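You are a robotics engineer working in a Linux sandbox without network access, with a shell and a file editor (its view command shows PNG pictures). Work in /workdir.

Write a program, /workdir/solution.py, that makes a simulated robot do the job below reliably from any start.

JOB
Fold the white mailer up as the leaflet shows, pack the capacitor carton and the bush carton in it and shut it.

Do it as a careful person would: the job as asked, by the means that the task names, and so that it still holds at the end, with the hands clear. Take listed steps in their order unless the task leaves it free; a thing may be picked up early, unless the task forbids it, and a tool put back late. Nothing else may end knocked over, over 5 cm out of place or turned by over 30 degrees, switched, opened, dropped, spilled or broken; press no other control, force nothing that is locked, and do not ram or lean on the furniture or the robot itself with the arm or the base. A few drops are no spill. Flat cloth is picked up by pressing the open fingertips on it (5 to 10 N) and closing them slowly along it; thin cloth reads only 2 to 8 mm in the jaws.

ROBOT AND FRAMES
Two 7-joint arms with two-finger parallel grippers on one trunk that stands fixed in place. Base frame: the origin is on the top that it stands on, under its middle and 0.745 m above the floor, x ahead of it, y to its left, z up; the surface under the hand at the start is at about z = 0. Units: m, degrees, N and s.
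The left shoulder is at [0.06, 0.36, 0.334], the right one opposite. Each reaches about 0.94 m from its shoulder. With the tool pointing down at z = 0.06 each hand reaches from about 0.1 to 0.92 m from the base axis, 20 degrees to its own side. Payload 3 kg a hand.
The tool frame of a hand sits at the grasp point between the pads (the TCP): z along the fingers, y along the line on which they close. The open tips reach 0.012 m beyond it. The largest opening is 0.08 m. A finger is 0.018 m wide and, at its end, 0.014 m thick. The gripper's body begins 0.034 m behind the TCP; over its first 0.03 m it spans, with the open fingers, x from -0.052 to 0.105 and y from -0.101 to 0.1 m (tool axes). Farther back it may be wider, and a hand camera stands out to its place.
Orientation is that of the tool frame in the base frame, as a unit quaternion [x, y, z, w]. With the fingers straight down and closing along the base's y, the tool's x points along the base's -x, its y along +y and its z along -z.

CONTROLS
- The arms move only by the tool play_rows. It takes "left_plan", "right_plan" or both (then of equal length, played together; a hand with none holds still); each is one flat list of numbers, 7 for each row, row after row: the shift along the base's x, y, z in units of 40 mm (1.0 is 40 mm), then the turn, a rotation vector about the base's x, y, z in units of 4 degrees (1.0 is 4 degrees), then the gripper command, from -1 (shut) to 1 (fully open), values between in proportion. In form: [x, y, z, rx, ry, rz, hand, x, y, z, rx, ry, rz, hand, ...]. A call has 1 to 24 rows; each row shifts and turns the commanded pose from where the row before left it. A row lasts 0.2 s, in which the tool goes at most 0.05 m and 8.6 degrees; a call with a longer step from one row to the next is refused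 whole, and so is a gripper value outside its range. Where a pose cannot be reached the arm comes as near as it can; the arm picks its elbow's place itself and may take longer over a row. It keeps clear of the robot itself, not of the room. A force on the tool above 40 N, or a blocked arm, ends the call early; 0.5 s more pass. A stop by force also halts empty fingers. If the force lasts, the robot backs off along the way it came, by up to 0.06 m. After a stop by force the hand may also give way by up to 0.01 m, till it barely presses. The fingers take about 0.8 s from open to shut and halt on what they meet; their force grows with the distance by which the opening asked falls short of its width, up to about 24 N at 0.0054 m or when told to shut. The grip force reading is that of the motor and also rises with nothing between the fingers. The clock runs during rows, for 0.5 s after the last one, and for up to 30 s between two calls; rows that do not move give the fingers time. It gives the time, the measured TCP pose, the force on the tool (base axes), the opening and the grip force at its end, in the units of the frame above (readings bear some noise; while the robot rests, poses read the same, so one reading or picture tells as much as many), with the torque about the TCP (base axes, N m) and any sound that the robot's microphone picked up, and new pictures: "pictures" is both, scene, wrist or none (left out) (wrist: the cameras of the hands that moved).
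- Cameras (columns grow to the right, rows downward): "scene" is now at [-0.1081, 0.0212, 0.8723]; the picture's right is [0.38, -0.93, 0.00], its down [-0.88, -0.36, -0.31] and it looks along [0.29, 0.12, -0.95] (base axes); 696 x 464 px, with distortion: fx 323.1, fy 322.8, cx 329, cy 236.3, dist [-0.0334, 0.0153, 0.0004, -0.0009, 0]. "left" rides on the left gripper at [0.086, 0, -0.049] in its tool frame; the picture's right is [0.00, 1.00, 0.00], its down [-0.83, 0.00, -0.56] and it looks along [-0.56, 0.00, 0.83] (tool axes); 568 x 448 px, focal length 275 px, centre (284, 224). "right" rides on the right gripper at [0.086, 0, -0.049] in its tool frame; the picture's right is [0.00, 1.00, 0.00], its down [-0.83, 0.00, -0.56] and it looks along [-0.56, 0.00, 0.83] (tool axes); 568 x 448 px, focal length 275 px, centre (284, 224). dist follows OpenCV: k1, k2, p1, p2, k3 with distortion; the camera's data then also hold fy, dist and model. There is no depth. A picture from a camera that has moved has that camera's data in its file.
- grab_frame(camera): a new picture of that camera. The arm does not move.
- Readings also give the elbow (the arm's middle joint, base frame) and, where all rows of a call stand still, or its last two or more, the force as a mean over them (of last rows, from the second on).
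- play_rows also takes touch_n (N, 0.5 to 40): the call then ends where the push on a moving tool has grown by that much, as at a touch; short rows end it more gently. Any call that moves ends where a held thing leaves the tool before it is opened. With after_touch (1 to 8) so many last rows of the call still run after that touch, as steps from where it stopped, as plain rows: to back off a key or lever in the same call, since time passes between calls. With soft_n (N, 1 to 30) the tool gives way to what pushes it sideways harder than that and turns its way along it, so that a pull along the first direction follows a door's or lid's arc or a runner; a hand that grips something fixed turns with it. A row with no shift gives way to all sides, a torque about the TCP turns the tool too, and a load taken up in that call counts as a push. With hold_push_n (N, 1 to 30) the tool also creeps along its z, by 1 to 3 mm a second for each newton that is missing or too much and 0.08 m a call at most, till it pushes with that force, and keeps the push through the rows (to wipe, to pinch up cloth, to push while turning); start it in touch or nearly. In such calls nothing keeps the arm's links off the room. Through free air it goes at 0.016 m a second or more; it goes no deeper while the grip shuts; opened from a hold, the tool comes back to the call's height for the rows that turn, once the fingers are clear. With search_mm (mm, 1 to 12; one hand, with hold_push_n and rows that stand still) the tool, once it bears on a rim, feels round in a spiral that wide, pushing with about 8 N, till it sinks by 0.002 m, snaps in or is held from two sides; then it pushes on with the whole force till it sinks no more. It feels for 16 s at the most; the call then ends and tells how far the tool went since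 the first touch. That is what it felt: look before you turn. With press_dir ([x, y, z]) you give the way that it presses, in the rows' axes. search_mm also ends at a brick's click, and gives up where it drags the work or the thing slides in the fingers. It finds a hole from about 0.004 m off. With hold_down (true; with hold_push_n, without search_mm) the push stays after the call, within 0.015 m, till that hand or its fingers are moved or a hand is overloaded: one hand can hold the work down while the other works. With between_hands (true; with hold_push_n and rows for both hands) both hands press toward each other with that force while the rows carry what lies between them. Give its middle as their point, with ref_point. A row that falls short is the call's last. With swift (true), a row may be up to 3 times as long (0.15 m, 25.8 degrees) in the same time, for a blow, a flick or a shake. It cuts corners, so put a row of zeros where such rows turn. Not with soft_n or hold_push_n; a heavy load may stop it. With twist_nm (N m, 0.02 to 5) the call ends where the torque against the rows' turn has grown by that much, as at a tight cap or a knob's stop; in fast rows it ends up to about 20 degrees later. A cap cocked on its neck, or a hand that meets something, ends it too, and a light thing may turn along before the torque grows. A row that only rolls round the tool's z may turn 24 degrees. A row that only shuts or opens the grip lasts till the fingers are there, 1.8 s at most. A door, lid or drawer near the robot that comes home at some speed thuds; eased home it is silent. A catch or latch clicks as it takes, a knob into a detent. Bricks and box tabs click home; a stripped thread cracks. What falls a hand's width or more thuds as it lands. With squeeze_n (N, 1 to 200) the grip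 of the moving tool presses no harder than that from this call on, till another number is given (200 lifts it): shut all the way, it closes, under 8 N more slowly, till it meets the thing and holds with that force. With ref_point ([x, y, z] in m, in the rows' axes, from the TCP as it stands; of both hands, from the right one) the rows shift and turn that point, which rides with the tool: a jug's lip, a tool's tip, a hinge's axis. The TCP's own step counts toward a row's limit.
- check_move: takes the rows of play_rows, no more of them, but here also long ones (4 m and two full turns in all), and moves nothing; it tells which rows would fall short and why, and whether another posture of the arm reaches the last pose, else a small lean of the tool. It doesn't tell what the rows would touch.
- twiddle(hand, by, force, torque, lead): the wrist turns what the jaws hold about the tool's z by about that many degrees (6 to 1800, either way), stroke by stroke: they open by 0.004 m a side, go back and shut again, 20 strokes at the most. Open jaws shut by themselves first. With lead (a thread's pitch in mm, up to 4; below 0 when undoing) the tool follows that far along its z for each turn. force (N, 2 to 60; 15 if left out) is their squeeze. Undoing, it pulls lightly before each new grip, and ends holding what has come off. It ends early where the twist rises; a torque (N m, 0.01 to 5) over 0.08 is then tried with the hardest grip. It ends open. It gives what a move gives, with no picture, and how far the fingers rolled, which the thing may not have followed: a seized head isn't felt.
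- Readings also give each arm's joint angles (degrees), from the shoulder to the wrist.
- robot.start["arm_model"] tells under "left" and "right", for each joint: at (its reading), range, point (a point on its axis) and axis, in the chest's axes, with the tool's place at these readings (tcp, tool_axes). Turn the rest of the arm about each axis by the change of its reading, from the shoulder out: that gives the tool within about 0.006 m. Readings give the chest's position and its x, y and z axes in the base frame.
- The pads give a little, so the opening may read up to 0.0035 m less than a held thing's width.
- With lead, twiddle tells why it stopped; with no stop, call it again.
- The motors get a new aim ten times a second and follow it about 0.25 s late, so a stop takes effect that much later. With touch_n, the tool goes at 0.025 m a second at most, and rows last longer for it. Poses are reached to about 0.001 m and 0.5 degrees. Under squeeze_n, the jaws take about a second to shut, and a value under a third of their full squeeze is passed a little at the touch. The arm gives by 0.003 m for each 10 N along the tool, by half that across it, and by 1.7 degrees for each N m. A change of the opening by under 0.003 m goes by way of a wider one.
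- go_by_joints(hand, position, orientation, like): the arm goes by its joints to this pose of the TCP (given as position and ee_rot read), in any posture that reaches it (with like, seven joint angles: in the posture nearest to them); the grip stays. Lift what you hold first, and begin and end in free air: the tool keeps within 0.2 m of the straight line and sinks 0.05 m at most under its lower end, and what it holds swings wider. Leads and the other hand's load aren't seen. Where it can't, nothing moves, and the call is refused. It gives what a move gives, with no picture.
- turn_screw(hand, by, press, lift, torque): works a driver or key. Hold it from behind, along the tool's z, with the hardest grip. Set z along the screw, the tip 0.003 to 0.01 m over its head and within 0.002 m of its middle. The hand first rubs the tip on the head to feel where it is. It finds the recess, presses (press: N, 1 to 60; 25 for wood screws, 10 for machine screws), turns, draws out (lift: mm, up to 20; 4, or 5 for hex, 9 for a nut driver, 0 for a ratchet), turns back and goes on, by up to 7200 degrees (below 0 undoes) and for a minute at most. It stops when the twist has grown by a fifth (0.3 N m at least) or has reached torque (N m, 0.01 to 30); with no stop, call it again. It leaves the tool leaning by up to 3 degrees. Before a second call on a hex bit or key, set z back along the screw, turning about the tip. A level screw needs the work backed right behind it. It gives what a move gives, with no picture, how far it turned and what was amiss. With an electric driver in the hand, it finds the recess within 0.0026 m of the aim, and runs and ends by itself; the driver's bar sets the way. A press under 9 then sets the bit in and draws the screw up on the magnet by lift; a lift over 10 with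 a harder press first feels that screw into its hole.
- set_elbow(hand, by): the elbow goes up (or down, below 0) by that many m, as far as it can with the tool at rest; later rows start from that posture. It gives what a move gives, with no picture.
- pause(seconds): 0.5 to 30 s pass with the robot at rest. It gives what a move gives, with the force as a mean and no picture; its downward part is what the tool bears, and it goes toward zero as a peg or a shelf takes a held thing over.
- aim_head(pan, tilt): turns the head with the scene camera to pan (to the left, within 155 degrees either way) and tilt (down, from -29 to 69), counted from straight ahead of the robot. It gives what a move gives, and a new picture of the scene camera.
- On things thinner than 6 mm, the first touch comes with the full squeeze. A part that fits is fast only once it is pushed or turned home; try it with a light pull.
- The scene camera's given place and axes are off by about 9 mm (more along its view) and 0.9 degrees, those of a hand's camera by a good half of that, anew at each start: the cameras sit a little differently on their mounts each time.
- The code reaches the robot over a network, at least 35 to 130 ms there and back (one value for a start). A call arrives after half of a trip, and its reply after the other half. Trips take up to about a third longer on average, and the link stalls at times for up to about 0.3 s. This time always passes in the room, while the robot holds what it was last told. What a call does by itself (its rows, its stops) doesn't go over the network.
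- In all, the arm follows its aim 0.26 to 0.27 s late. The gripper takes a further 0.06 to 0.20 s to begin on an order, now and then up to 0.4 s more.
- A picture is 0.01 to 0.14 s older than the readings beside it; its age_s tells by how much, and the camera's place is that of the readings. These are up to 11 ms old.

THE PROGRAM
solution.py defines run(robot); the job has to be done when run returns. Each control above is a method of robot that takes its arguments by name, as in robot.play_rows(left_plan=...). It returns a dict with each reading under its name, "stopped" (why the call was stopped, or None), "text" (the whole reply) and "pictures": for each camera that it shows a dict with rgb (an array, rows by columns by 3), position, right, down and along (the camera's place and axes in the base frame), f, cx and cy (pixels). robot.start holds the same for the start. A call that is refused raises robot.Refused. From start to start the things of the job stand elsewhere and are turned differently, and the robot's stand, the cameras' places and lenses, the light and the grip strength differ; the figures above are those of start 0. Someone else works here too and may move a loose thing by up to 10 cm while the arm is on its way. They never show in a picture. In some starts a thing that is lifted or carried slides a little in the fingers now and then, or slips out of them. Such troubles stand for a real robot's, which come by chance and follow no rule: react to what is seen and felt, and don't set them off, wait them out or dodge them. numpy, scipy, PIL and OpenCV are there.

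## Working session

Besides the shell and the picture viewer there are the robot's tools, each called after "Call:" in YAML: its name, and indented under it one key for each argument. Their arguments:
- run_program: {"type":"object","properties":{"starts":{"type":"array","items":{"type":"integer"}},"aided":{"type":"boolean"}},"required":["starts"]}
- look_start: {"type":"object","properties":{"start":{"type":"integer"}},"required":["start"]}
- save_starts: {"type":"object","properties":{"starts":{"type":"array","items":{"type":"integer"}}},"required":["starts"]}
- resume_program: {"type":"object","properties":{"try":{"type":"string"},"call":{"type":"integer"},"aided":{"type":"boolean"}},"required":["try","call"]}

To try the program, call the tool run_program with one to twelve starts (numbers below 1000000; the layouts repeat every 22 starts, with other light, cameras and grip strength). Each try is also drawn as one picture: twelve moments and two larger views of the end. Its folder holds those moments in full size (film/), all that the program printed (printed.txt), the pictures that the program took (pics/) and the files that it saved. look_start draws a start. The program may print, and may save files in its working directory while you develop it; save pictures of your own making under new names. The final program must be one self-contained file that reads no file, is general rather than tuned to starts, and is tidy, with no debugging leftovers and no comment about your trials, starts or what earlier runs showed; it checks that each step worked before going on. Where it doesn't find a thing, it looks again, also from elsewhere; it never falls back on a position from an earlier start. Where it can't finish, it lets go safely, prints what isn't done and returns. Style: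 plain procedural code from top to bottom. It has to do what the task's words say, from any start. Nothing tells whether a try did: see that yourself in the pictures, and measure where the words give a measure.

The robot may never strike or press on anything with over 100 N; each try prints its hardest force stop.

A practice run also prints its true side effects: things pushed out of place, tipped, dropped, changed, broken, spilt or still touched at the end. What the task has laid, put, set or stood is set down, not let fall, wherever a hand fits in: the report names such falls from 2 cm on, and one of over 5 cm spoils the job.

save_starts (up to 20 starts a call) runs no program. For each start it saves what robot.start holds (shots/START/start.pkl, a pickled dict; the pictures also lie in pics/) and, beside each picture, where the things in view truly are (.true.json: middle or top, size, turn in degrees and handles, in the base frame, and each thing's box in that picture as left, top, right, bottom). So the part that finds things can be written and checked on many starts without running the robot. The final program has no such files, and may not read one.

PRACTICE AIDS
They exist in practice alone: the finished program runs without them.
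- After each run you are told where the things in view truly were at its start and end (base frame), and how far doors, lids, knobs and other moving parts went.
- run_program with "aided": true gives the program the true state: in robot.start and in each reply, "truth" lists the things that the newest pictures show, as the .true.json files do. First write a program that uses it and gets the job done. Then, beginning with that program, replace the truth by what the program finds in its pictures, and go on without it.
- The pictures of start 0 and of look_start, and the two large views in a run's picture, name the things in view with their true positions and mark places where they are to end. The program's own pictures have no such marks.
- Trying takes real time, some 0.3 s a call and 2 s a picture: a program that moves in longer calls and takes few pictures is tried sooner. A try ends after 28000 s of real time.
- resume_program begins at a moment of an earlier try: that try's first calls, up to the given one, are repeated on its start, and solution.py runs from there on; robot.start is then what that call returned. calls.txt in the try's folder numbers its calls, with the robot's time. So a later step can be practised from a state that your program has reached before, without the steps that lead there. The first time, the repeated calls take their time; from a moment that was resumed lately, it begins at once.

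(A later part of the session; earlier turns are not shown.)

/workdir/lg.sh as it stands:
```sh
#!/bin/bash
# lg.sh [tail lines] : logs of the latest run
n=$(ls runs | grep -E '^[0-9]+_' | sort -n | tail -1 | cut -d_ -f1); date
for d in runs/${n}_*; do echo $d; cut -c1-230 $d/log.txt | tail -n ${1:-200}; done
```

Call:
run_program:
  starts: [3,7,1,4,5]
  aided: true

```text
start 3: the program ran to its end; ended at 368 s after 265 calls; force stops 0; side effects: none; picture: runs/115_start3/film.png
truly, at the start (base frame, m): white mailer middle [0.186, -0.077, 0.002], turned 162.0 degrees; capacitor carton middle [0.096, 0.127, 0.009], turned 58.0 degrees; white mailer inside top [0.185, -0.08, 0.003], turned 162.0 degrees; bush carton middle [0.183, 0.126, 0.009], turned 136.0 degrees; green shorts middle [0.601, 0.264, 0.031], its own corners (two of the hem, then the upper outer ends) [[0.638, 0.233, 0.001], [0.675, 0.33, 0.002], [0.484, 0.33, 0.002], [0.559, 0.211, 0.002]], the middle of its top edge [0.5, 0.178, 0.001], 22% lying open; mailer leaflet middle [0.519, -0.118, 0.133], turned -93.0 degrees; yellow t-shirt middle [0.311, 0.308, 0.032], its own corners (two of the hem, then the upper outer ends) [[0.29, 0.365, 0.001], [0.337, 0.315, 0.001], [0.301, 0.202, 0.004], [0.275, 0.28, 0.001]], the middle of its top edge [0.278, 0.293, 0.059], 18% lying open; switch base leaflet middle [0.579, 0.662, 0.468], turned -90.0 degrees; white mailer left inner wall middle [0.361, -0.132, 0.002], turned to 0.0 degrees (shut 90.0, open 0.0); white mailer left wall top middle [0.33, -0.122, 0.002], turned to 0.0 degrees (shut 90.0, open 0.0)
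truly, at the end (base frame, m): white mailer middle [0.248, -0.101, 0.002], turned 92.0 degrees; capacitor carton middle [0.112, 0.195, 0.009], turned 103.0 degrees; white mailer inside top [0.244, -0.101, 0.003], turned 92.0 degrees; bush carton middle [0.186, 0.187, 0.009], turned 137.0 degrees; white mailer left lid wing middle [0.175, -0.201, 0.109], turned to -1.0 degrees (shut 90.0, open 0.0); white mailer left front ear middle [0.313, -0.207, 0.028], turned to -0.7 degrees (shut 90.0, open 0.0); white mailer tuck flap middle [0.17, -0.103, 0.184], turned to 24.4 degrees (shut 90.0, open 0.0); white mailer right lid wing middle [0.17, -0.004, 0.11], turned to -0.6 degrees (shut 90.0, open 0.0); white mailer lid middle [0.173, -0.103, 0.109], turned to 1.4 degrees (shut 90.0, open 0.0); white mailer left back ear middle [0.192, -0.21, 0.029], turned to -0.5 degrees (shut 90.0, open 0.0); white mailer left outer wall middle [0.251, -0.219, 0.002], turned to 0.2 degrees (shut 90.0, open 0.0); white mailer left wall top middle [0.252, -0.252, 0.002], turned to 0.8 degrees (shut 90.0, open 0.0); white mailer front wall middle [0.31, -0.099, 0.029], turned to 69.8 degrees (shut 90.0, open 0.0); white mailer left inner wall middle [0.253, -0.284, 0.003], turned to 0.9 degrees (shut 90.0, open 0.0); white mailer back wall middle [0.189, -0.103, 0.031], turned to 77.8 degrees (shut 90.0, open 0.0); white mailer right front ear middle [0.306, 0.009, 0.028], turned to 1.2 degrees (shut 90.0, open 0.0)
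truly, parts that move: white mailer left inner wall turns from 90 (shut) to 0 (open) degrees: 0 at the start, 0 to 0.9 on the way, 0.9 at the end; white mailer left wall top turns from 90 (shut) to 0 (open) degrees: 0 at the start, -0.6 to 0.8 on the way, 0.8 at the end; white mailer left lid wing turns from 90 (shut) to 0 (open) degrees: 0 at the start, -1 to 0 on the way, -1 at the end; white mailer left front ear turns from 90 (shut) to 0 (open) degrees: -0 at the start, -0.9 to -0 on the way, -0.7 at the end; white mailer front wall turns from 90 (shut) to 0 (open) degrees: 0 at the start, 0 to 127.3 on the way, 69.8 at the end; white mailer left outer wall turns from 90 (shut) to 0 (open) degrees: -0 at the start, -0 to 2.5 on the way, 0.2 at the end; white mailer right front ear turns from 90 (shut) to 0 (open) degrees: -0 at the start, -0 to 2.3 on the way, 1.2 at the end; white mailer right outer wall turns from 90 (shut) to 0 (open) degrees: -0 at the start, -0 to 2.5 on the way, 0.6 at the end
While raising the back wall: stopped (right hand): the arm was blocked (upper arm on something outside); the commanded pose is now the measured one
While raising the back wall: out of reach
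While drawing back the right hand: stopped (right hand): the arm was blocked (upper arm on something outside); the commanded pose is now the measured one
While drawing back the right hand: stopped (right hand): the arm was blocked (upper arm on something outside); the commanded pose is now the measured one
While raising the back wall: out of reach

start 7: the program ran to its end; ended at 307 s after 212 calls; force stops 1, the hardest at 40 N; side effects: none; picture: runs/115_start7/film.png
truly, at the start (base frame, m): white mailer middle [0.199, -0.273, 0.002], turned 80.0 degrees; capacitor carton middle [0.285, -0.654, 0.009], turned 165.0 degrees; white mailer inside top [0.195, -0.273, 0.003], turned 80.0 degrees; bush carton middle [0.132, -0.67, 0.009], turned 44.0 degrees; yellow t-shirt middle [-0.011, -0.708, 0.032], its own corners (two of the hem, then the upper outer ends) [[0.01, -0.765, 0.001], [-0.037, -0.715, 0.001], [-0.001, -0.602, 0.004], [0.025, -0.68, 0.001]], the middle of its top edge [0.022, -0.693, 0.059], 18% lying open; white mailer right front ear middle [0.297, -0.182, 0.002], turned to -0.0 degrees (shut 90.0, open 0.0); white mailer right inner wall middle [0.232, -0.093, 0.002], turned to 0.0 degrees (shut 90.0, open 0.0); white mailer right wall top middle [0.226, -0.125, 0.002], turned to 0.0 degrees (shut 90.0, open 0.0); white mailer right outer wall middle [0.22, -0.157, 0.002], turned to -0.0 degrees (shut 90.0, open 0.0)
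truly, at the end (base frame, m): white mailer middle [0.289, -0.165, 0.002], turned 60.0 degrees; capacitor carton middle [0.285, -0.654, 0.009], turned 165.0 degrees; white mailer inside top [0.286, -0.163, 0.003], turned 60.0 degrees; bush carton middle [0.132, -0.67, 0.009], turned 44.0 degrees; white mailer front wall middle [0.342, -0.195, 0.029], turned to 73.2 degrees (shut 90.0, open 0.0); white mailer right lid wing middle [0.238, -0.022, 0.092], turned to -0.4 degrees (shut 90.0, open 0.0); white mailer lid middle [0.189, -0.108, 0.092], turned to 1.0 degrees (shut 90.0, open 0.0); white mailer left front ear middle [0.288, -0.289, 0.028], turned to 0.5 degrees (shut 90.0, open 0.0); white mailer left lid wing middle [0.14, -0.193, 0.092], turned to -1.1 degrees (shut 90.0, open 0.0); white mailer tuck flap middle [0.161, -0.091, 0.159], turned to 25.8 degrees (shut 90.0, open 0.0); white mailer back wall middle [0.229, -0.13, 0.026], turned to 54.6 degrees (shut 90.0, open 0.0); white mailer left back ear middle [0.176, -0.224, 0.024], turned to -0.3 degrees (shut 90.0, open 0.0); white mailer left outer wall middle [0.231, -0.267, 0.002], turned to 0.4 degrees (shut 90.0, open 0.0); white mailer left wall top middle [0.214, -0.296, 0.002], turned to 1.1 degrees (shut 90.0, open 0.0); white mailer right front ear middle [0.395, -0.101, 0.029], turned to 1.2 degrees (shut 90.0, open 0.0); white mailer left inner wall middle [0.198, -0.324, 0.003], turned to 1.2 degrees (shut 90.0, open 0.0)
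truly, parts that move: white mailer right front ear turns from 90 (shut) to 0 (open) degrees: -0 at the start, -0 to 1.8 on the way, 1.2 at the end; white mailer right inner wall turns from 90 (shut) to 0 (open) degrees: 0 at the start, 0 to 0 on the way, -0 at the end; white mailer right wall top turns from 90 (shut) to 0 (open) degrees: 0 at the start, 0 to 0 on the way, -0 at the end; white mailer right outer wall turns from 90 (shut) to 0 (open) degrees: -0 at the start, -0 to 2.7 on the way, 0 at the end; white mailer left inner wall turns from 90 (shut) to 0 (open) degrees: 0 at the start, 0 to 1.2 on the way, 1.2 at the end; white mailer left wall top turns from 90 (shut) to 0 (open) degrees: 0 at the start, -0.7 to 1.1 on the way, 1.1 at the end; white mailer left outer wall turns from 90 (shut) to 0 (open) degrees: -0 at the start, -0 to 2.6 on the way, 0.4 at the end; white mailer left front ear turns from 90 (shut) to 0 (open) degrees: -0 at the start, -0 to 0.5 on the way, 0.5 at the end
While raising the back wall: stopped in row 10 (left hand): the force on the tool passed its limit at 40 N (the readings are from after the stop); the commanded
While drawing back the left hand: stopped (left hand): the arm was blocked; the commanded pose is now the measured one
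While raising the back wall: out of reach
While raising the back wall: out of reach

start 1: the program ran to its end; ended at 283 s after 186 calls; force stops 0; side effects: none; picture: runs/115_start1/film.png
truly, at the start (base frame, m): white mailer middle [0.283, -0.33, 0.002], turned 123.0 degrees; capacitor carton middle [0.134, -0.583, 0.009], turned -54.0 degrees; white mailer inside top [0.28, -0.332, 0.003], turned 123.0 degrees; bush carton middle [0.171, -0.707, 0.009], turned 13.0 degrees; yellow t-shirt middle [0.039, -0.758, 0.032], its own corners (two of the hem, then the upper outer ends) [[0.06, -0.815, 0.001], [0.013, -0.765, 0.001], [0.049, -0.652, 0.004], [0.074, -0.73, 0.001]], the middle of its top edge [0.072, -0.743, 0.059], 18% lying open; white mailer right front ear middle [0.293, -0.195, 0.002], turned to -0.0 degrees (shut 90.0, open 0.0); white mailer front wall middle [0.352, -0.286, 0.002], turned to 0.0 degrees (shut 90.0, open 0.0); white mailer right wall top middle [0.202, -0.203, 0.002], turned to 0.0 degrees (shut 90.0, open 0.0); white mailer right outer wall middle [0.22, -0.23, 0.002], turned to -0.0 degrees (shut 90.0, open 0.0); white mailer right inner wall middle [0.185, -0.175, 0.002], turned to 0.0 degrees (shut 90.0, open 0.0); green shorts middle [-0.251, -0.714, 0.031], its own corners (two of the hem, then the upper outer ends) [[-0.288, -0.683, 0.001], [-0.325, -0.78, 0.002], [-0.134, -0.78, 0.002], [-0.21, -0.661, 0.002]], the middle of its top edge [-0.15, -0.628, 0.001], 22% lying open; white mailer left lid wing middle [0.199, -0.5, 0.002], turned to 0.0 degrees (shut 90.0, open 0.0); white mailer left front ear middle [0.409, -0.377, 0.002], turned to -0.0 degrees (shut 90.0, open 0.0); white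 mailer tuck flap middle [0.082, -0.459, 0.002], turned to -0.0 degrees (shut 90.0, open 0.0)
truly, at the end (base frame, m): white mailer middle [0.278, -0.155, 0.002], turned 63.0 degrees; capacitor carton middle [0.134, -0.583, 0.009], turned -54.0 degrees; white mailer inside top [0.274, -0.153, 0.003], turned 63.0 degrees; bush carton middle [0.171, -0.707, 0.009], turned 13.0 degrees; white mailer front wall middle [0.333, -0.183, 0.029], turned to 69.7 degrees (shut 90.0, open 0.0); white mailer right lid wing middle [0.222, -0.017, 0.094], turned to -0.6 degrees (shut 90.0, open 0.0); white mailer left front ear middle [0.285, -0.28, 0.028], turned to -1.1 degrees (shut 90.0, open 0.0); white mailer lid middle [0.178, -0.105, 0.094], turned to 0.6 degrees (shut 90.0, open 0.0); white mailer left lid wing middle [0.133, -0.193, 0.094], turned to -1.1 degrees (shut 90.0, open 0.0); white mailer tuck flap middle [0.151, -0.091, 0.163], turned to 24.7 degrees (shut 90.0, open 0.0); white mailer back wall middle [0.216, -0.124, 0.026], turned to 57.2 degrees (shut 90.0, open 0.0); white mailer left back ear middle [0.168, -0.221, 0.025], turned to 0.0 degrees (shut 90.0, open 0.0); white mailer left outer wall middle [0.224, -0.261, 0.002], turned to 0.2 degrees (shut 90.0, open 0.0); white mailer left wall top middle [0.21, -0.29, 0.002], turned to -0.1 degrees (shut 90.0, open 0.0); white mailer right front ear middle [0.381, -0.087, 0.028], turned to 0.7 degrees (shut 90.0, open 0.0); white mailer left inner wall middle [0.195, -0.319, 0.002], turned to -0.2 degrees (shut 90.0, open 0.0)
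truly, parts that move: white mailer right front ear turns from 90 (shut) to 0 (open) degrees: -0 at the start, -0.7 to 2.1 on the way, 0.7 at the end; white mailer front wall turns from 90 (shut) to 0 (open) degrees: 0 at the start, 0 to 126.6 on the way, 69.7 at the end; white mailer right wall top turns from 90 (shut) to 0 (open) degrees: 0 at the start, 0 to 0 on the way, -0 at the end; white mailer right outer wall turns from 90 (shut) to 0 (open) degrees: -0 at the start, -0 to 2.6 on the way, 0 at the end; white mailer right inner wall turns from 90 (shut) to 0 (open) degrees: 0 at the start, 0 to 0 on the way, -0 at the end; white mailer left lid wing turns from 90 (shut) to 0 (open) degrees: 0 at the start, -1.1 to 0 on the way, -1.1 at the end; white mailer left front ear turns from 90 (shut) to 0 (open) degrees: -0 at the start, -1.2 to -0 on the way, -1.1 at the end; white mailer tuck flap turns from 90 (shut) to 0 (open) degrees: -0 at the start, -0 to 24.9 on the way, 24.7 at the end
While raising the back wall: stopped in row 11 (left hand): the arm was blocked; the commanded pose is now the measured one
While raising the back wall: out of reach
While raising the back wall: out of reach

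start 4: the program ran to its end; ended at 139 s after 218 calls; force stops 0; side effects: none; picture: runs/115_start4/film.png
truly, at the start (base frame, m): white mailer middle [0.132, -0.086, 0.002], turned -89.0 degrees; capacitor carton middle [0.167, 0.244, 0.009], turned -69.0 degrees; white mailer inside top [0.136, -0.086, 0.003], turned -89.0 degrees; bush carton middle [0.21, 0.151, 0.009], turned -71.0 degrees; mailer leaflet middle [0.519, -0.132, 0.133], turned -108.0 degrees; yellow t-shirt middle [0.311, 0.308, 0.032], its own corners (two of the hem, then the upper outer ends) [[0.29, 0.365, 0.001], [0.337, 0.315, 0.001], [0.301, 0.202, 0.004], [0.275, 0.28, 0.001]], the middle of its top edge [0.278, 0.293, 0.059], 18% lying open; green shorts middle [0.601, 0.264, 0.031], its own corners (two of the hem, then the upper outer ends) [[0.638, 0.233, 0.001], [0.675, 0.33, 0.002], [0.484, 0.33, 0.002], [0.559, 0.211, 0.002]], the middle of its top edge [0.5, 0.178, 0.001], 22% lying open; white mailer tuck flap middle [0.371, -0.081, 0.002], turned to -0.0 degrees (shut 90.0, open 0.0); white mailer lid middle [0.294, -0.083, 0.002], turned to -0.0 degrees (shut 90.0, open 0.0); white mailer right lid wing middle [0.297, -0.181, 0.002], turned to 0.0 degrees (shut 90.0, open 0.0); white mailer left lid wing middle [0.292, 0.016, 0.002], turned to 0.0 degrees (shut 90.0, open 0.0); white mailer back wall middle [0.214, -0.084, 0.002], turned to -0.0 degrees (shut 90.0, open 0.0); white mailer right back ear middle [0.215, -0.192, 0.002], turned to 0.0 degrees (shut 90.0, open 0.0)
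truly, at the end (base frame, m): white mailer middle [0.132, -0.086, 0.002], turned -89.0 degrees; capacitor carton middle [0.186, 0.188, 0.009], turned -43.0 degrees; white mailer inside top [0.136, -0.086, 0.003], turned -89.0 degrees; bush carton middle [0.112, 0.195, 0.009], turned -35.0 degrees; white mailer right outer wall middle [0.134, -0.204, 0.002], turned to -0.0 degrees (shut 90.0, open 0.0); white mailer right wall top middle [0.135, -0.237, 0.002], turned to 0.0 degrees (shut 90.0, open 0.0); white mailer right back ear middle [0.215, -0.192, 0.002], turned to 0.0 degrees (shut 90.0, open 0.0); white mailer right front ear middle [0.054, -0.196, 0.002], turned to -0.0 degrees (shut 90.0, open 0.0); white mailer right inner wall middle [0.136, -0.27, 0.002], turned to 0.0 degrees (shut 90.0, open 0.0); white mailer back wall middle [0.214, -0.084, 0.002], turned to -0.0 degrees (shut 90.0, open 0.0); white mailer front wall middle [0.05, -0.088, 0.002], turned to 0.0 degrees (shut 90.0, open 0.0); white mailer right lid wing middle [0.297, -0.181, 0.002], turned to 0.0 degrees (shut 90.0, open 0.0); white mailer lid middle [0.294, -0.083, 0.002], turned to -0.0 degrees (shut 90.0, open 0.0); white mailer left outer wall middle [0.129, 0.032, 0.002], turned to -0.0 degrees (shut 90.0, open 0.0); white mailer left back ear middle [0.21, 0.023, 0.002], turned to 0.0 degrees (shut 90.0, open 0.0); white mailer left lid wing middle [0.292, 0.016, 0.002], turned to 0.0 degrees (shut 90.0, open 0.0)
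truly, parts that move: white mailer tuck flap turns from 90 (shut) to 0 (open) degrees: -0 at the start, -0 to -0 on the way, -0 at the end; white mailer lid turns from 90 (shut) to 0 (open) degrees: -0 at the start, -0 to -0 on the way, -0 at the end; white mailer right lid wing turns from 90 (shut) to 0 (open) degrees: 0 at the start, 0 to 0 on the way, 0 at the end; white mailer left lid wing turns from 90 (shut) to 0 (open) degrees: 0 at the start, 0 to 0 on the way, 0 at the end; white mailer back wall turns from 90 (shut) to 0 (open) degrees: -0 at the start, -0 to -0 on the way, -0 at the end; white mailer right back ear turns from 90 (shut) to 0 (open) degrees: 0 at the start, 0 to 0 on the way, 0 at the end; white mailer right inner wall turns from 90 (shut) to 0 (open) degrees: 0 at the start, 0 to 0 on the way, 0 at the end; white mailer right wall top turns from 90 (shut) to 0 (open) degrees: 0 at the start, 0 to 0 on the way, 0 at the end
While placing the blank: out of reach
While drawing back the left hand: out of reach
While drawing back the left hand: out of reach
While placing the blank: out of reach
While drawing back the left hand: out of reach
While drawing back the left hand: out of reach
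While placing the blank: out of reach

start 5: the program ran to its end; ended at 422 s after 260 calls; force stops 1, the hardest at 40 N; side effects: none; picture: runs/115_start5/film.png
truly, at the start (base frame, m): white mailer middle [0.169, -0.024, 0.002], turned 159.0 degrees; capacitor carton middle [0.013, 0.199, 0.009], turned -82.0 degrees; white mailer inside top [0.168, -0.028, 0.003], turned 159.0 degrees; bush carton middle [0.138, 0.209, 0.009], turned 47.0 degrees; yellow t-shirt middle [0.311, 0.308, 0.032], its own corners (two of the hem, then the upper outer ends) [[0.29, 0.365, 0.001], [0.337, 0.315, 0.001], [0.301, 0.202, 0.004], [0.275, 0.28, 0.001]], the middle of its top edge [0.278, 0.293, 0.059], 18% lying open; mailer leaflet middle [0.483, -0.14, 0.133], turned -103.0 degrees; white mailer left front ear middle [0.299, 0.013, 0.002], turned to -0.0 degrees (shut 90.0, open 0.0); green shorts middle [0.601, 0.265, 0.031], its own corners (two of the hem, then the upper outer ends) [[0.638, 0.234, 0.001], [0.675, 0.331, 0.002], [0.484, 0.33, 0.002], [0.559, 0.211, 0.002]], the middle of its top edge [0.5, 0.178, 0.001], 22% lying open; white mailer left inner wall middle [0.341, -0.089, 0.002], turned to 0.0 degrees (shut 90.0, open 0.0); white mailer left wall top middle [0.31, -0.077, 0.002], turned to 0.0 degrees (shut 90.0, open 0.0); white mailer left outer wall middle [0.28, -0.066, 0.002], turned to -0.0 degrees (shut 90.0, open 0.0); switch base leaflet middle [0.578, 0.662, 0.468], turned -90.0 degrees; white mailer front wall middle [0.198, 0.053, 0.002], turned to 0.0 degrees (shut 90.0, open 0.0); white mailer left back ear middle [0.242, -0.137, 0.002], turned to 0.0 degrees (shut 90.0, open 0.0)
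truly, at the end (base frame, m): white mailer middle [0.249, -0.098, 0.002], turned 92.0 degrees; capacitor carton middle [0.112, 0.195, 0.009], turned -37.0 degrees; white mailer inside top [0.245, -0.098, 0.004], turned 92.0 degrees; bush carton middle [0.187, 0.187, 0.009], turned 93.0 degrees; white mailer right lid wing middle [0.168, -0.003, 0.11], turned to -0.8 degrees (shut 90.0, open 0.0); white mailer right front ear middle [0.305, 0.012, 0.03], turned to 1.2 degrees (shut 90.0, open 0.0); white mailer right back ear middle [0.186, 0.008, 0.03], turned to 0.2 degrees (shut 90.0, open 0.0); white mailer right outer wall middle [0.245, 0.02, 0.002], turned to -1.3 degrees (shut 90.0, open 0.0); white mailer right wall top middle [0.244, 0.053, 0.002], turned to 0.7 degrees (shut 90.0, open 0.0); white mailer tuck flap middle [0.164, -0.102, 0.185], turned to 19.7 degrees (shut 90.0, open 0.0); white mailer lid middle [0.172, -0.101, 0.109], turned to 1.4 degrees (shut 90.0, open 0.0); white mailer right inner wall middle [0.243, 0.085, 0.002], turned to 0.7 degrees (shut 90.0, open 0.0); white mailer left front ear middle [0.312, -0.204, 0.029], turned to 1.2 degrees (shut 90.0, open 0.0); white mailer front wall middle [0.31, -0.096, 0.03], turned to 73.5 degrees (shut 90.0, open 0.0); white mailer back wall middle [0.189, -0.1, 0.031], turned to 76.4 degrees (shut 90.0, open 0.0); white mailer left lid wing middle [0.175, -0.2, 0.109], turned to -1.1 degrees (shut 90.0, open 0.0)
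truly, parts that move: white mailer left front ear turns from 90 (shut) to 0 (open) degrees: -0 at the start, -0.4 to 1.2 on the way, 1.2 at the end; white mailer left inner wall turns from 90 (shut) to 0 (open) degrees: 0 at the start, -0.2 to 1 on the way, 1 at the end; white mailer left wall top turns from 90 (shut) to 0 (open) degrees: 0 at the start, -0.6 to 0 on the way, -0.5 at the end; white mailer left outer wall turns from 90 (shut) to 0 (open) degrees: -0 at the start, -0 to 2.5 on the way, 0.9 at the end; white mailer front wall turns from 90 (shut) to 0 (open) degrees: 0 at the start, 0 to 126.1 on the way, 73.5 at the end; white mailer left back ear turns from 90 (shut) to 0 (open) degrees: 0 at the start, 0 to 0.4 on the way, 0.3 at the end; white mailer left lid wing turns from 90 (shut) to 0 (open) degrees: 0 at the start, -1.1 to 0.3 on the way, -1.1 at the end; white mailer back wall turns from 90 (shut) to 0 (open) degrees: -0 at the start, -0.1 to 132.2 on the way, 76.4 at the end
While placing the blank: stopped in row 4 (left hand): the force on the tool passed its limit at 40 N (the readings are from after the stop); the commanded pose
While raising the back wall: out of reach
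While drawing back the right hand: out of reach
While drawing back the right hand: out of reach
While raising the back wall: stopped (right hand): the arm was blocked (upper arm on something outside); the commanded pose is now the measured one
```

```bash
cd /workdir && ./lg.sh 30 2>&1 | cut -c1-260
```

```text
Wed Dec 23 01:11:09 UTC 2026
runs/115_start1
  wing l -49,107,118 F -2,-1,2 w3  @293,-113,-1 t0 J -32,21,77,160,-53,5,3 
   !! ['the right forearm leant on something, up to 5 N']
   !! ['the left wrist leant on something, up to 22 N', 'stopped in row 11 (left hand): the arm was blocked; the commanded pose is now the measured one']
While raising the back wall: stopped in row 11 (left hand): the arm was blocked; the commanded pose is now the measured one
  TROUBLE l 10,105,118 F 0,1,1 w3 B=107 lid=9 tuck=25 @222,-136,-10 t7 J 63,10,-10,142,54,52,-83 
  TROUBLE r 179,-163,169 F 1,0,0 w80  @222,-136,-10 t7 J 139,40,-122,167,47,48,-26 
   !! ['the left wrist leant on something, up to 13 N']
   !! ['the left wrist leant on something, up to 13 N']
   !! ['the left wrist leant on something, up to 13 N']
   !! ['the left wrist leant on something, up to 13 N']
   !! ['the left wrist leant on something, up to 14 N']
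   !! ['the left wrist leant on something, up to 13 N']
   !! ['the left wrist leant on something, up to 13 N']
   !! ['the left wrist leant on something, up to 12 N']
   !! ['the left wrist leant on something, up to 12 N']
   !! ['the left wrist leant on something, up to 12 N']
   !! ['the left wrist leant on something, up to 12 N']
   !! ['the left wrist leant on something, up to 18 N']
7 raising the back wall t 265.1 box [ 220. -134.   -8.]
   hop refused right [ 278. -219.  160. -121.    0.    0.   80.] [ 47. -37. -34. 176. -37.  43.  -8.] it found no way there; nothing moved
   !! ["right hand out of reach, approached as far as the arm can: row 3 (row 3: the arm would meet the robot's body; short by 0.009 m and 6.0 degrees)"]
While raising the back wall: out of reach
  TROUBLE l -111,168,230 F -0,-0,-0 w80 B=57 lid=1 @278,-155,-27 t0 J 58,-24,1,158,0,46,-47 
  TROUBLE r 30,-49,168 F 0,0,-0 w80  @278,-155,-27 t0 J 80,-60,-63,174,-60,63,7 
7 raising the back wall t 278.6 box [ 278. -155.  -27.]
   hop refused right [ 278. -219.  160. -121.    0.    0.   80.] [ 47. -37. -33. 175. -36.  43.  -8.] it found no way there; nothing moved
   !! ["right hand out of reach, approached as far as the arm can: row 3 (row 3: the arm would meet the robot's body; short by 0.008 m and 6.0 degrees)"]
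While raising the back wall: out of reach
  TROUBLE l -111,168,230 F -1,0,-0 w80  @278,-155,-27 t0 J 58,-24,1,158,0,46,-47 
  TROUBLE r 30,-49,168 F -0,-0,1 w80  @278,-155,-27 t0 J 80,-60,-63,174,-60,63,8 
runs/115_start3
6 creasing the back wall t 212.9 box [ 191. -113.    0.]
  press r -66,20,3 F -4,-3,28 w80 F=75 @191,-113,0 t0 J 55,18,28,170,42,-7,40 
  push l 62,46,2 F 7,2,1 w0 F=101 @191,-113,0 t1 J 48,28,11,143,-27,3,-95 
  tipped l 29,46,76 F 1,2,-1 w0 F=62 B=46 fe+=2 o+=2 o-=2 @174,-113,0 t46 J 2,29,56,142,-0,28,-123 
7 raising the back wall t 253.9 box [ 290. -113.   -1.]
  press r 28,-124,3 F -1,-4,32 w80 F=70 B=13 o-=0 @291,-113,-1 t0 J 56,26,-42,167,-59,-20,57 
  wing l -48,107,119 F -3,3,4 w3 o+=0 @291,-113,-1 t0 J -32,21,77,160,-53,4,4 
   !! ['the right forearm leant on something, up to 5 N']
   hop refused left [187. -22. 188.  82.   5.  20.   0.] [ 21.   4.  46. 163.   2.  21. -33.] it found no way there; nothing moved
  over l 31,107,84 F 2,0,4 w3 B=134 lid=2 tuck=24 @222,-135,-7 t0 J -24,53,65,136,-8,45,-41 
   !! ['the right upper arm leant on something, up to 44 N', 'stopped (right hand): the arm was blocked (upper arm on something outside); the commanded pose is now the measured one']
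While raising the back wall: stopped (right hand): the arm was blocked (upper arm on something outside); the commanded pose is now the measured one
  TROUBLE l 10,134,150 F 0,0,0 w80 B=78 @248,-101,2 t0 J -68,18,122,159,-28,34,-22 
  TROUBLE r 85,-122,205 F 0,1,0 w80  @248,-101,2 t0 J 53,-34,-29,167,-22,47,-31 
7 raising the back wall t 352.0 box [248. -98.   4.]
   hop refused right [ 286. -211.  118. -137.    0.    0.   80.] [ 69. -26. -52. 174. -47.  30.  20.] it found no way there; nothing moved
   !! ["right hand out of reach, approached as far as the arm can: row 2 (row 2: the arm would meet the robot's body; short by 0.005 m and 3.0 degrees)"]
While raising the back wall: out of reach
  TROUBLE l 12,146,229 F 1,-0,-0 w80  @248,-101,2 t0 J 58,-24,-0,158,0,46,-46 
  TROUBLE r 37,-105,131 F 1,0,-0 w80  @248,-101,2 t0 J 80,-40,-64,174,-58,43,19 
   !! ['the right upper arm leant on something, up to 42 N', 'stopped (right hand): the arm was blocked (upper arm on something outside); the commanded pose is now the measured one']
While drawing back the right hand: stopped (right hand): the arm was blocked (upper arm on something outside); the commanded pose is now the measured one
   !! ['the right upper arm leant on something, up to 37 N', 'stopped (right hand): the arm was blocked (upper arm on something outside); the commanded pose is now the measured one']
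While drawing back the right hand: stopped (right hand): the arm was blocked (upper arm on something outside); the commanded pose is now the measured one
7 raising the back wall t 367.2 box [ 248. -101.    2.]
   hop refused right [ 285. -214.  140. -142.   -0.   -0.   80.] [ 74. -38. -57. 175. -52.  41.  30.] it found no way there; nothing moved
   !! ["right hand out of reach, approached as far as the arm can: row 2 (row 2: the arm would meet the robot's body; short by 0.006 m and 2.0 degrees)"]
While raising the back wall: out of reach
  TROUBLE l 12,146,229 F 1,-1,-0 w80  @248,-101,2 t0 J 58,-24,-0,158,0,46,-46 
  TROUBLE r 34,-111,157 F -0,1,-0 w80  @248,-101,2 t0 J 79,-54,-63,174,-59,56,30 
runs/115_start4
3 placing the blank t 77.9 box [ 132.  -86. -179.]
   slot (1, 1) 6 14
   !! ["left hand out of reach, approached as far as the arm can: row 4 (row 4: the arm would meet the robot's body; short by 0.013 m and 0.0 degrees)"]
While placing the blank: out of reach
  TROUBLE l -0,88,41 F 1,-0,0 w41  @132,-86,-179 t0 J 77,34,0,144,-12,-32,-179 
  TROUBLE r -362,360,450 F 0,1,0 w80  @132,-86,-179 t0 J -11,-20,1,121,0,79,-55 
   hop refused left [ 134. -174.  230.  -89.    0.    0.   61.] [  82.    5.    0.  127.    0.   48. -187.] it found no way there; nothing moved
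   !! ['left hand out of reach, approached as far as the arm can: row 2 (row 2: the arm would meet the other arm; short by 0.024 m and 5.0 degrees)']
While drawing back the left hand: out of reach
   hop refused left [ 134. -174.  230.  -89.    0.    0.   80.] [  82.    5.    0.  127.    0.   48. -187.] it found no way there; nothing moved
   !! ['left hand out of reach, approached as far as the arm can: row 1 (row 1: the arm would meet the other arm; short by 0.023 m and 5.0 degrees)']
While drawing back the left hand: out of reach
3 placing the blank t 98.3 box [ 132.  -86. -179.]
   slot (1, 1) 6 14
   !! ["left hand out of reach, approached as far as the arm can: row 4 (row 4: the arm would meet the robot's body; short by 0.012 m and 0.0 degrees)"]
While placing the blank: out of reach
  TROUBLE l -0,88,42 F 0,0,1 w41  @132,-86,-179 t0 J 78,34,0,144,-11,-32,-180 
  TROUBLE r -362,360,450 F -0,0,0 w80  @132,-86,-179 t0 J -11,-20,0,121,0,79,-55 
   hop refused left [ 134. -174.  230.  -89.    0.    0.   61.] [  82.    5.    0.  127.    0.   48. -187.] it found no way there; nothing moved
   !! ['left hand out of reach, approached as far as the arm can: row 2 (row 2: the arm would meet the other arm; short by 0.024 m and 5.0 degrees)']
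While drawing back the left hand: out of reach
   hop refused left [ 133. -174.  230.  -89.    0.    0.   80.] [  82.    5.    0.  127.    0.   48. -187.] it found no way there; nothing moved
   !! ['left hand out of reach, approached as far as the arm can: row 1 (row 1: the arm would meet the other arm; short by 0.024 m and 5.0 degrees)']
While drawing back the left hand: out of reach
3 placing the blank t 123.3 box [ 132.  -86. -179.]
   slot (1, 1) 6 14
   !! ["left hand out of reach, approached as far as the arm can: row 4 (row 4: the arm would meet the robot's body; short by 0.012 m and 0.0 degrees)"]
While placing the blank: out of reach
  TROUBLE l -0,88,41 F 1,0,-0 w41  @132,-86,-179 t0 J 78,34,0,144,-12,-33,-180 
  TROUBLE r -362,360,450 F -0,0,1 w80  @132,-86,-179 t0 J -11,-20,0,121,0,79,-55 
runs/115_start5
4 measuring the right camera t 144.0 box [ 195. -111.    0.]
5 raising the front wall t 162.7 box [ 195. -111.    0.]
  press r -37,22,3 F -1,-4,29 w80  @195,-111,0 t0 J 56,17,20,169,32,-5,43 
  push l 120,37,4 F 14,3,0 w0  @195,-111,0 t0 J 39,32,14,140,-19,-1,-110 
  lifted l 84,37,55 F 8,3,10 w0 F=66 @195,-111,0 t0 J 17,26,38,144,-13,9,-116 
  over l 35,69,34 F 2,0,3 w0 F=126 @195,-111,0 t0 J 34,28,20,133,37,48,-138 
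6 creasing the back wall t 241.0 box [ 195. -111.    0.]
  press r -66,20,3 F 2,-6,27 w80 F=75 @195,-112,0 t0 J 57,17,25,170,34,-7,46 
  push l 62,46,2 F 8,1,2 w0 F=101 @195,-111,0 t1 J 47,28,11,143,-28,4,-95 
  tipped l 28,46,76 F 2,-0,-1 w0 F=62 B=46 o+=2 o-=2 @178,-111,0 t46 J 2,29,56,142,0,29,-124 
7 raising the back wall t 281.2 box [ 293. -123.    0.]
  press r 28,-124,3 F -1,-3,32 w80 F=70 B=14 o-=0 @293,-123,0 t0 J 56,27,-44,167,-60,-21,55 
  wing l -49,108,118 F -2,2,2 w3 o+=-0 @293,-123,0 t0 J -27,18,74,160,-45,2,-0 
   !! ['right hand out of reach, approached as far as the arm can: row 2 (row 2: joint 4 at its end (1 is at the shoulder); short by 0.024 m and 4.0 degrees)']
While raising the back wall: out of reach
  TROUBLE l -49,107,118 F 0,-0,4 w3 lid=6 @300,-124,0 t0 J -26,18,74,160,-45,2,-0 
  TROUBLE r 35,-130,49 F 0,-0,0 w80  @300,-124,0 t0 J -12,3,28,174,-17,4,19 
   !! ['right hand out of reach, approached as far as the arm can: row 1 (row 1: joint 4 at its end (1 is at the shoulder); short by 0.023 m and 0.0 degrees)']
While drawing back the right hand: out of reach
   !! ['right hand out of reach, approached as far as the arm can: row 1 (row 1: joint 4 at its end (1 is at the shoulder); short by 0.022 m and 0.0 degrees)']
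While drawing back the right hand: out of reach
7 raising the back wall t 324.9 box [ 293. -123.    0.]
  press r 28,-123,2 F 3,-3,26 w79 F=74 B=39 lid=0 @332,-134,-15 t0 J 49,28,-42,164,-66,-22,67 
  wing l -49,105,118 F -1,-1,0 w3 lid=3 @332,-134,-16 t0 J 8,7,48,150,41,17,-88 
   !! ['the right forearm leant on something, up to 4 N']
  over l 30,107,85 F 0,0,3 w3 B=132 tuck=20 @223,-132,-8 t0 J 59,22,-13,132,55,66,-84 
   !! ['the right upper arm leant on something, up to 18 N', 'stopped (right hand): the arm was blocked (upper arm on something outside); the commanded pose is now the measured one']
While raising the back wall: stopped (right hand): the arm was blocked (upper arm on something outside); the commanded pose is now the measured one
  TROUBLE l 11,133,151 F -0,0,-0 w80 B=76 @249,-98,2 t0 J 53,-11,8,160,3,30,-43 
  TROUBLE r 86,-121,204 F 0,0,0 w80  @249,-98,2 t0 J 54,-34,-30,167,-23,46,-32 
runs/115_start7
  press r 28,-124,3 F -3,1,32 w80 F=73 B=13 o+=0 o-=0 @293,-125,0 t0 J 56,27,-44,166,-63,-21,57 
  wing l -49,107,118 F 0,0,1 w3 lid=2 @293,-125,0 t0 J -26,18,74,160,-43,2,-1 
   !! ['the right forearm leant on something, up to 5 N']
   hop refused left [187. -22. 188.  82.   5.  20.   0.] [ 20.   3.  46. 163.   4.  20. -35.] it found no way there; nothing moved
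   !! ['the left wrist leant on something, up to 18 N', 'stopped in row 10 (left hand): the force on the tool passed its limit at 40 N (the readings are from after the stop); the commanded pose is now the measured one']
While raising the back wall: stopped in row 10 (left hand): the force on the tool passed its limit at 40 N (the readings are from after the stop); the commanded pose is now the measured one
  TROUBLE l 6,106,125 F -0,1,1 w3 B=102 lid=7 tuck=26 @226,-136,-8 t11 J -31,42,77,148,-11,34,-36 
  TROUBLE r 180,-163,170 F -1,1,-0 w80  @226,-136,-8 t11 J 140,39,-123,167,46,47,-25 
   !! ['the left wrist leant on something, up to 9 N']
   !! ['the left wrist leant on something, up to 8 N']
   !! ['the left wrist leant on something, up to 8 N']
   !! ['the left wrist leant on something, up to 8 N']
   !! ['the left wrist leant on something, up to 8 N']
   !! ['the left wrist leant on something, up to 8 N']
   !! ['the left wrist leant on something, up to 8 N']
   !! ['the left wrist leant on something, up to 5 N']
   !! ['the left wrist leant on something, up to 18 N', 'stopped (left hand): the arm was blocked; the commanded pose is now the measured one']
While drawing back the left hand: stopped (left hand): the arm was blocked; the commanded pose is now the measured one
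7 raising the back wall t 288.9 box [ 220. -134.   -8.]
   hop refused right [ 281. -223.  160. -123.   -0.    0.   80.] [ 46. -37. -33. 175. -36.  43.  -8.] it found no way there; nothing moved
   !! ["right hand out of reach, approached as far as the arm can: row 3 (row 3: the arm would meet the robot's body; short by 0.009 m and 6.0 degrees)"]
While raising the back wall: out of reach
  TROUBLE l -134,165,230 F -0,0,0 w80 B=55 lid=1 @289,-165,-30 t0 J 58,-24,1,158,0,46,-47 
  TROUBLE r 21,-46,168 F -0,0,-1 w80  @289,-165,-30 t0 J 80,-60,-63,174,-60,64,8 
7 raising the back wall t 302.9 box [ 289. -165.  -30.]
   hop refused right [ 281. -223.  160. -122.    0.    0.   80.] [ 46. -37. -33. 175. -36.  43.  -8.] it found no way there; nothing moved
   !! ["right hand out of reach, approached as far as the arm can: row 3 (row 3: the arm would meet the robot's body; short by 0.01 m and 6.0 degrees)"]
While raising the back wall: out of reach
  TROUBLE l -134,165,230 F -0,-0,1 w80  @289,-165,-30 t0 J 58,-24,1,158,0,46,-47 
  TROUBLE r 20,-47,168 F 0,1,-0 w80  @289,-165,-30 t0 J 80,-61,-63,174,-60,64,8 
```

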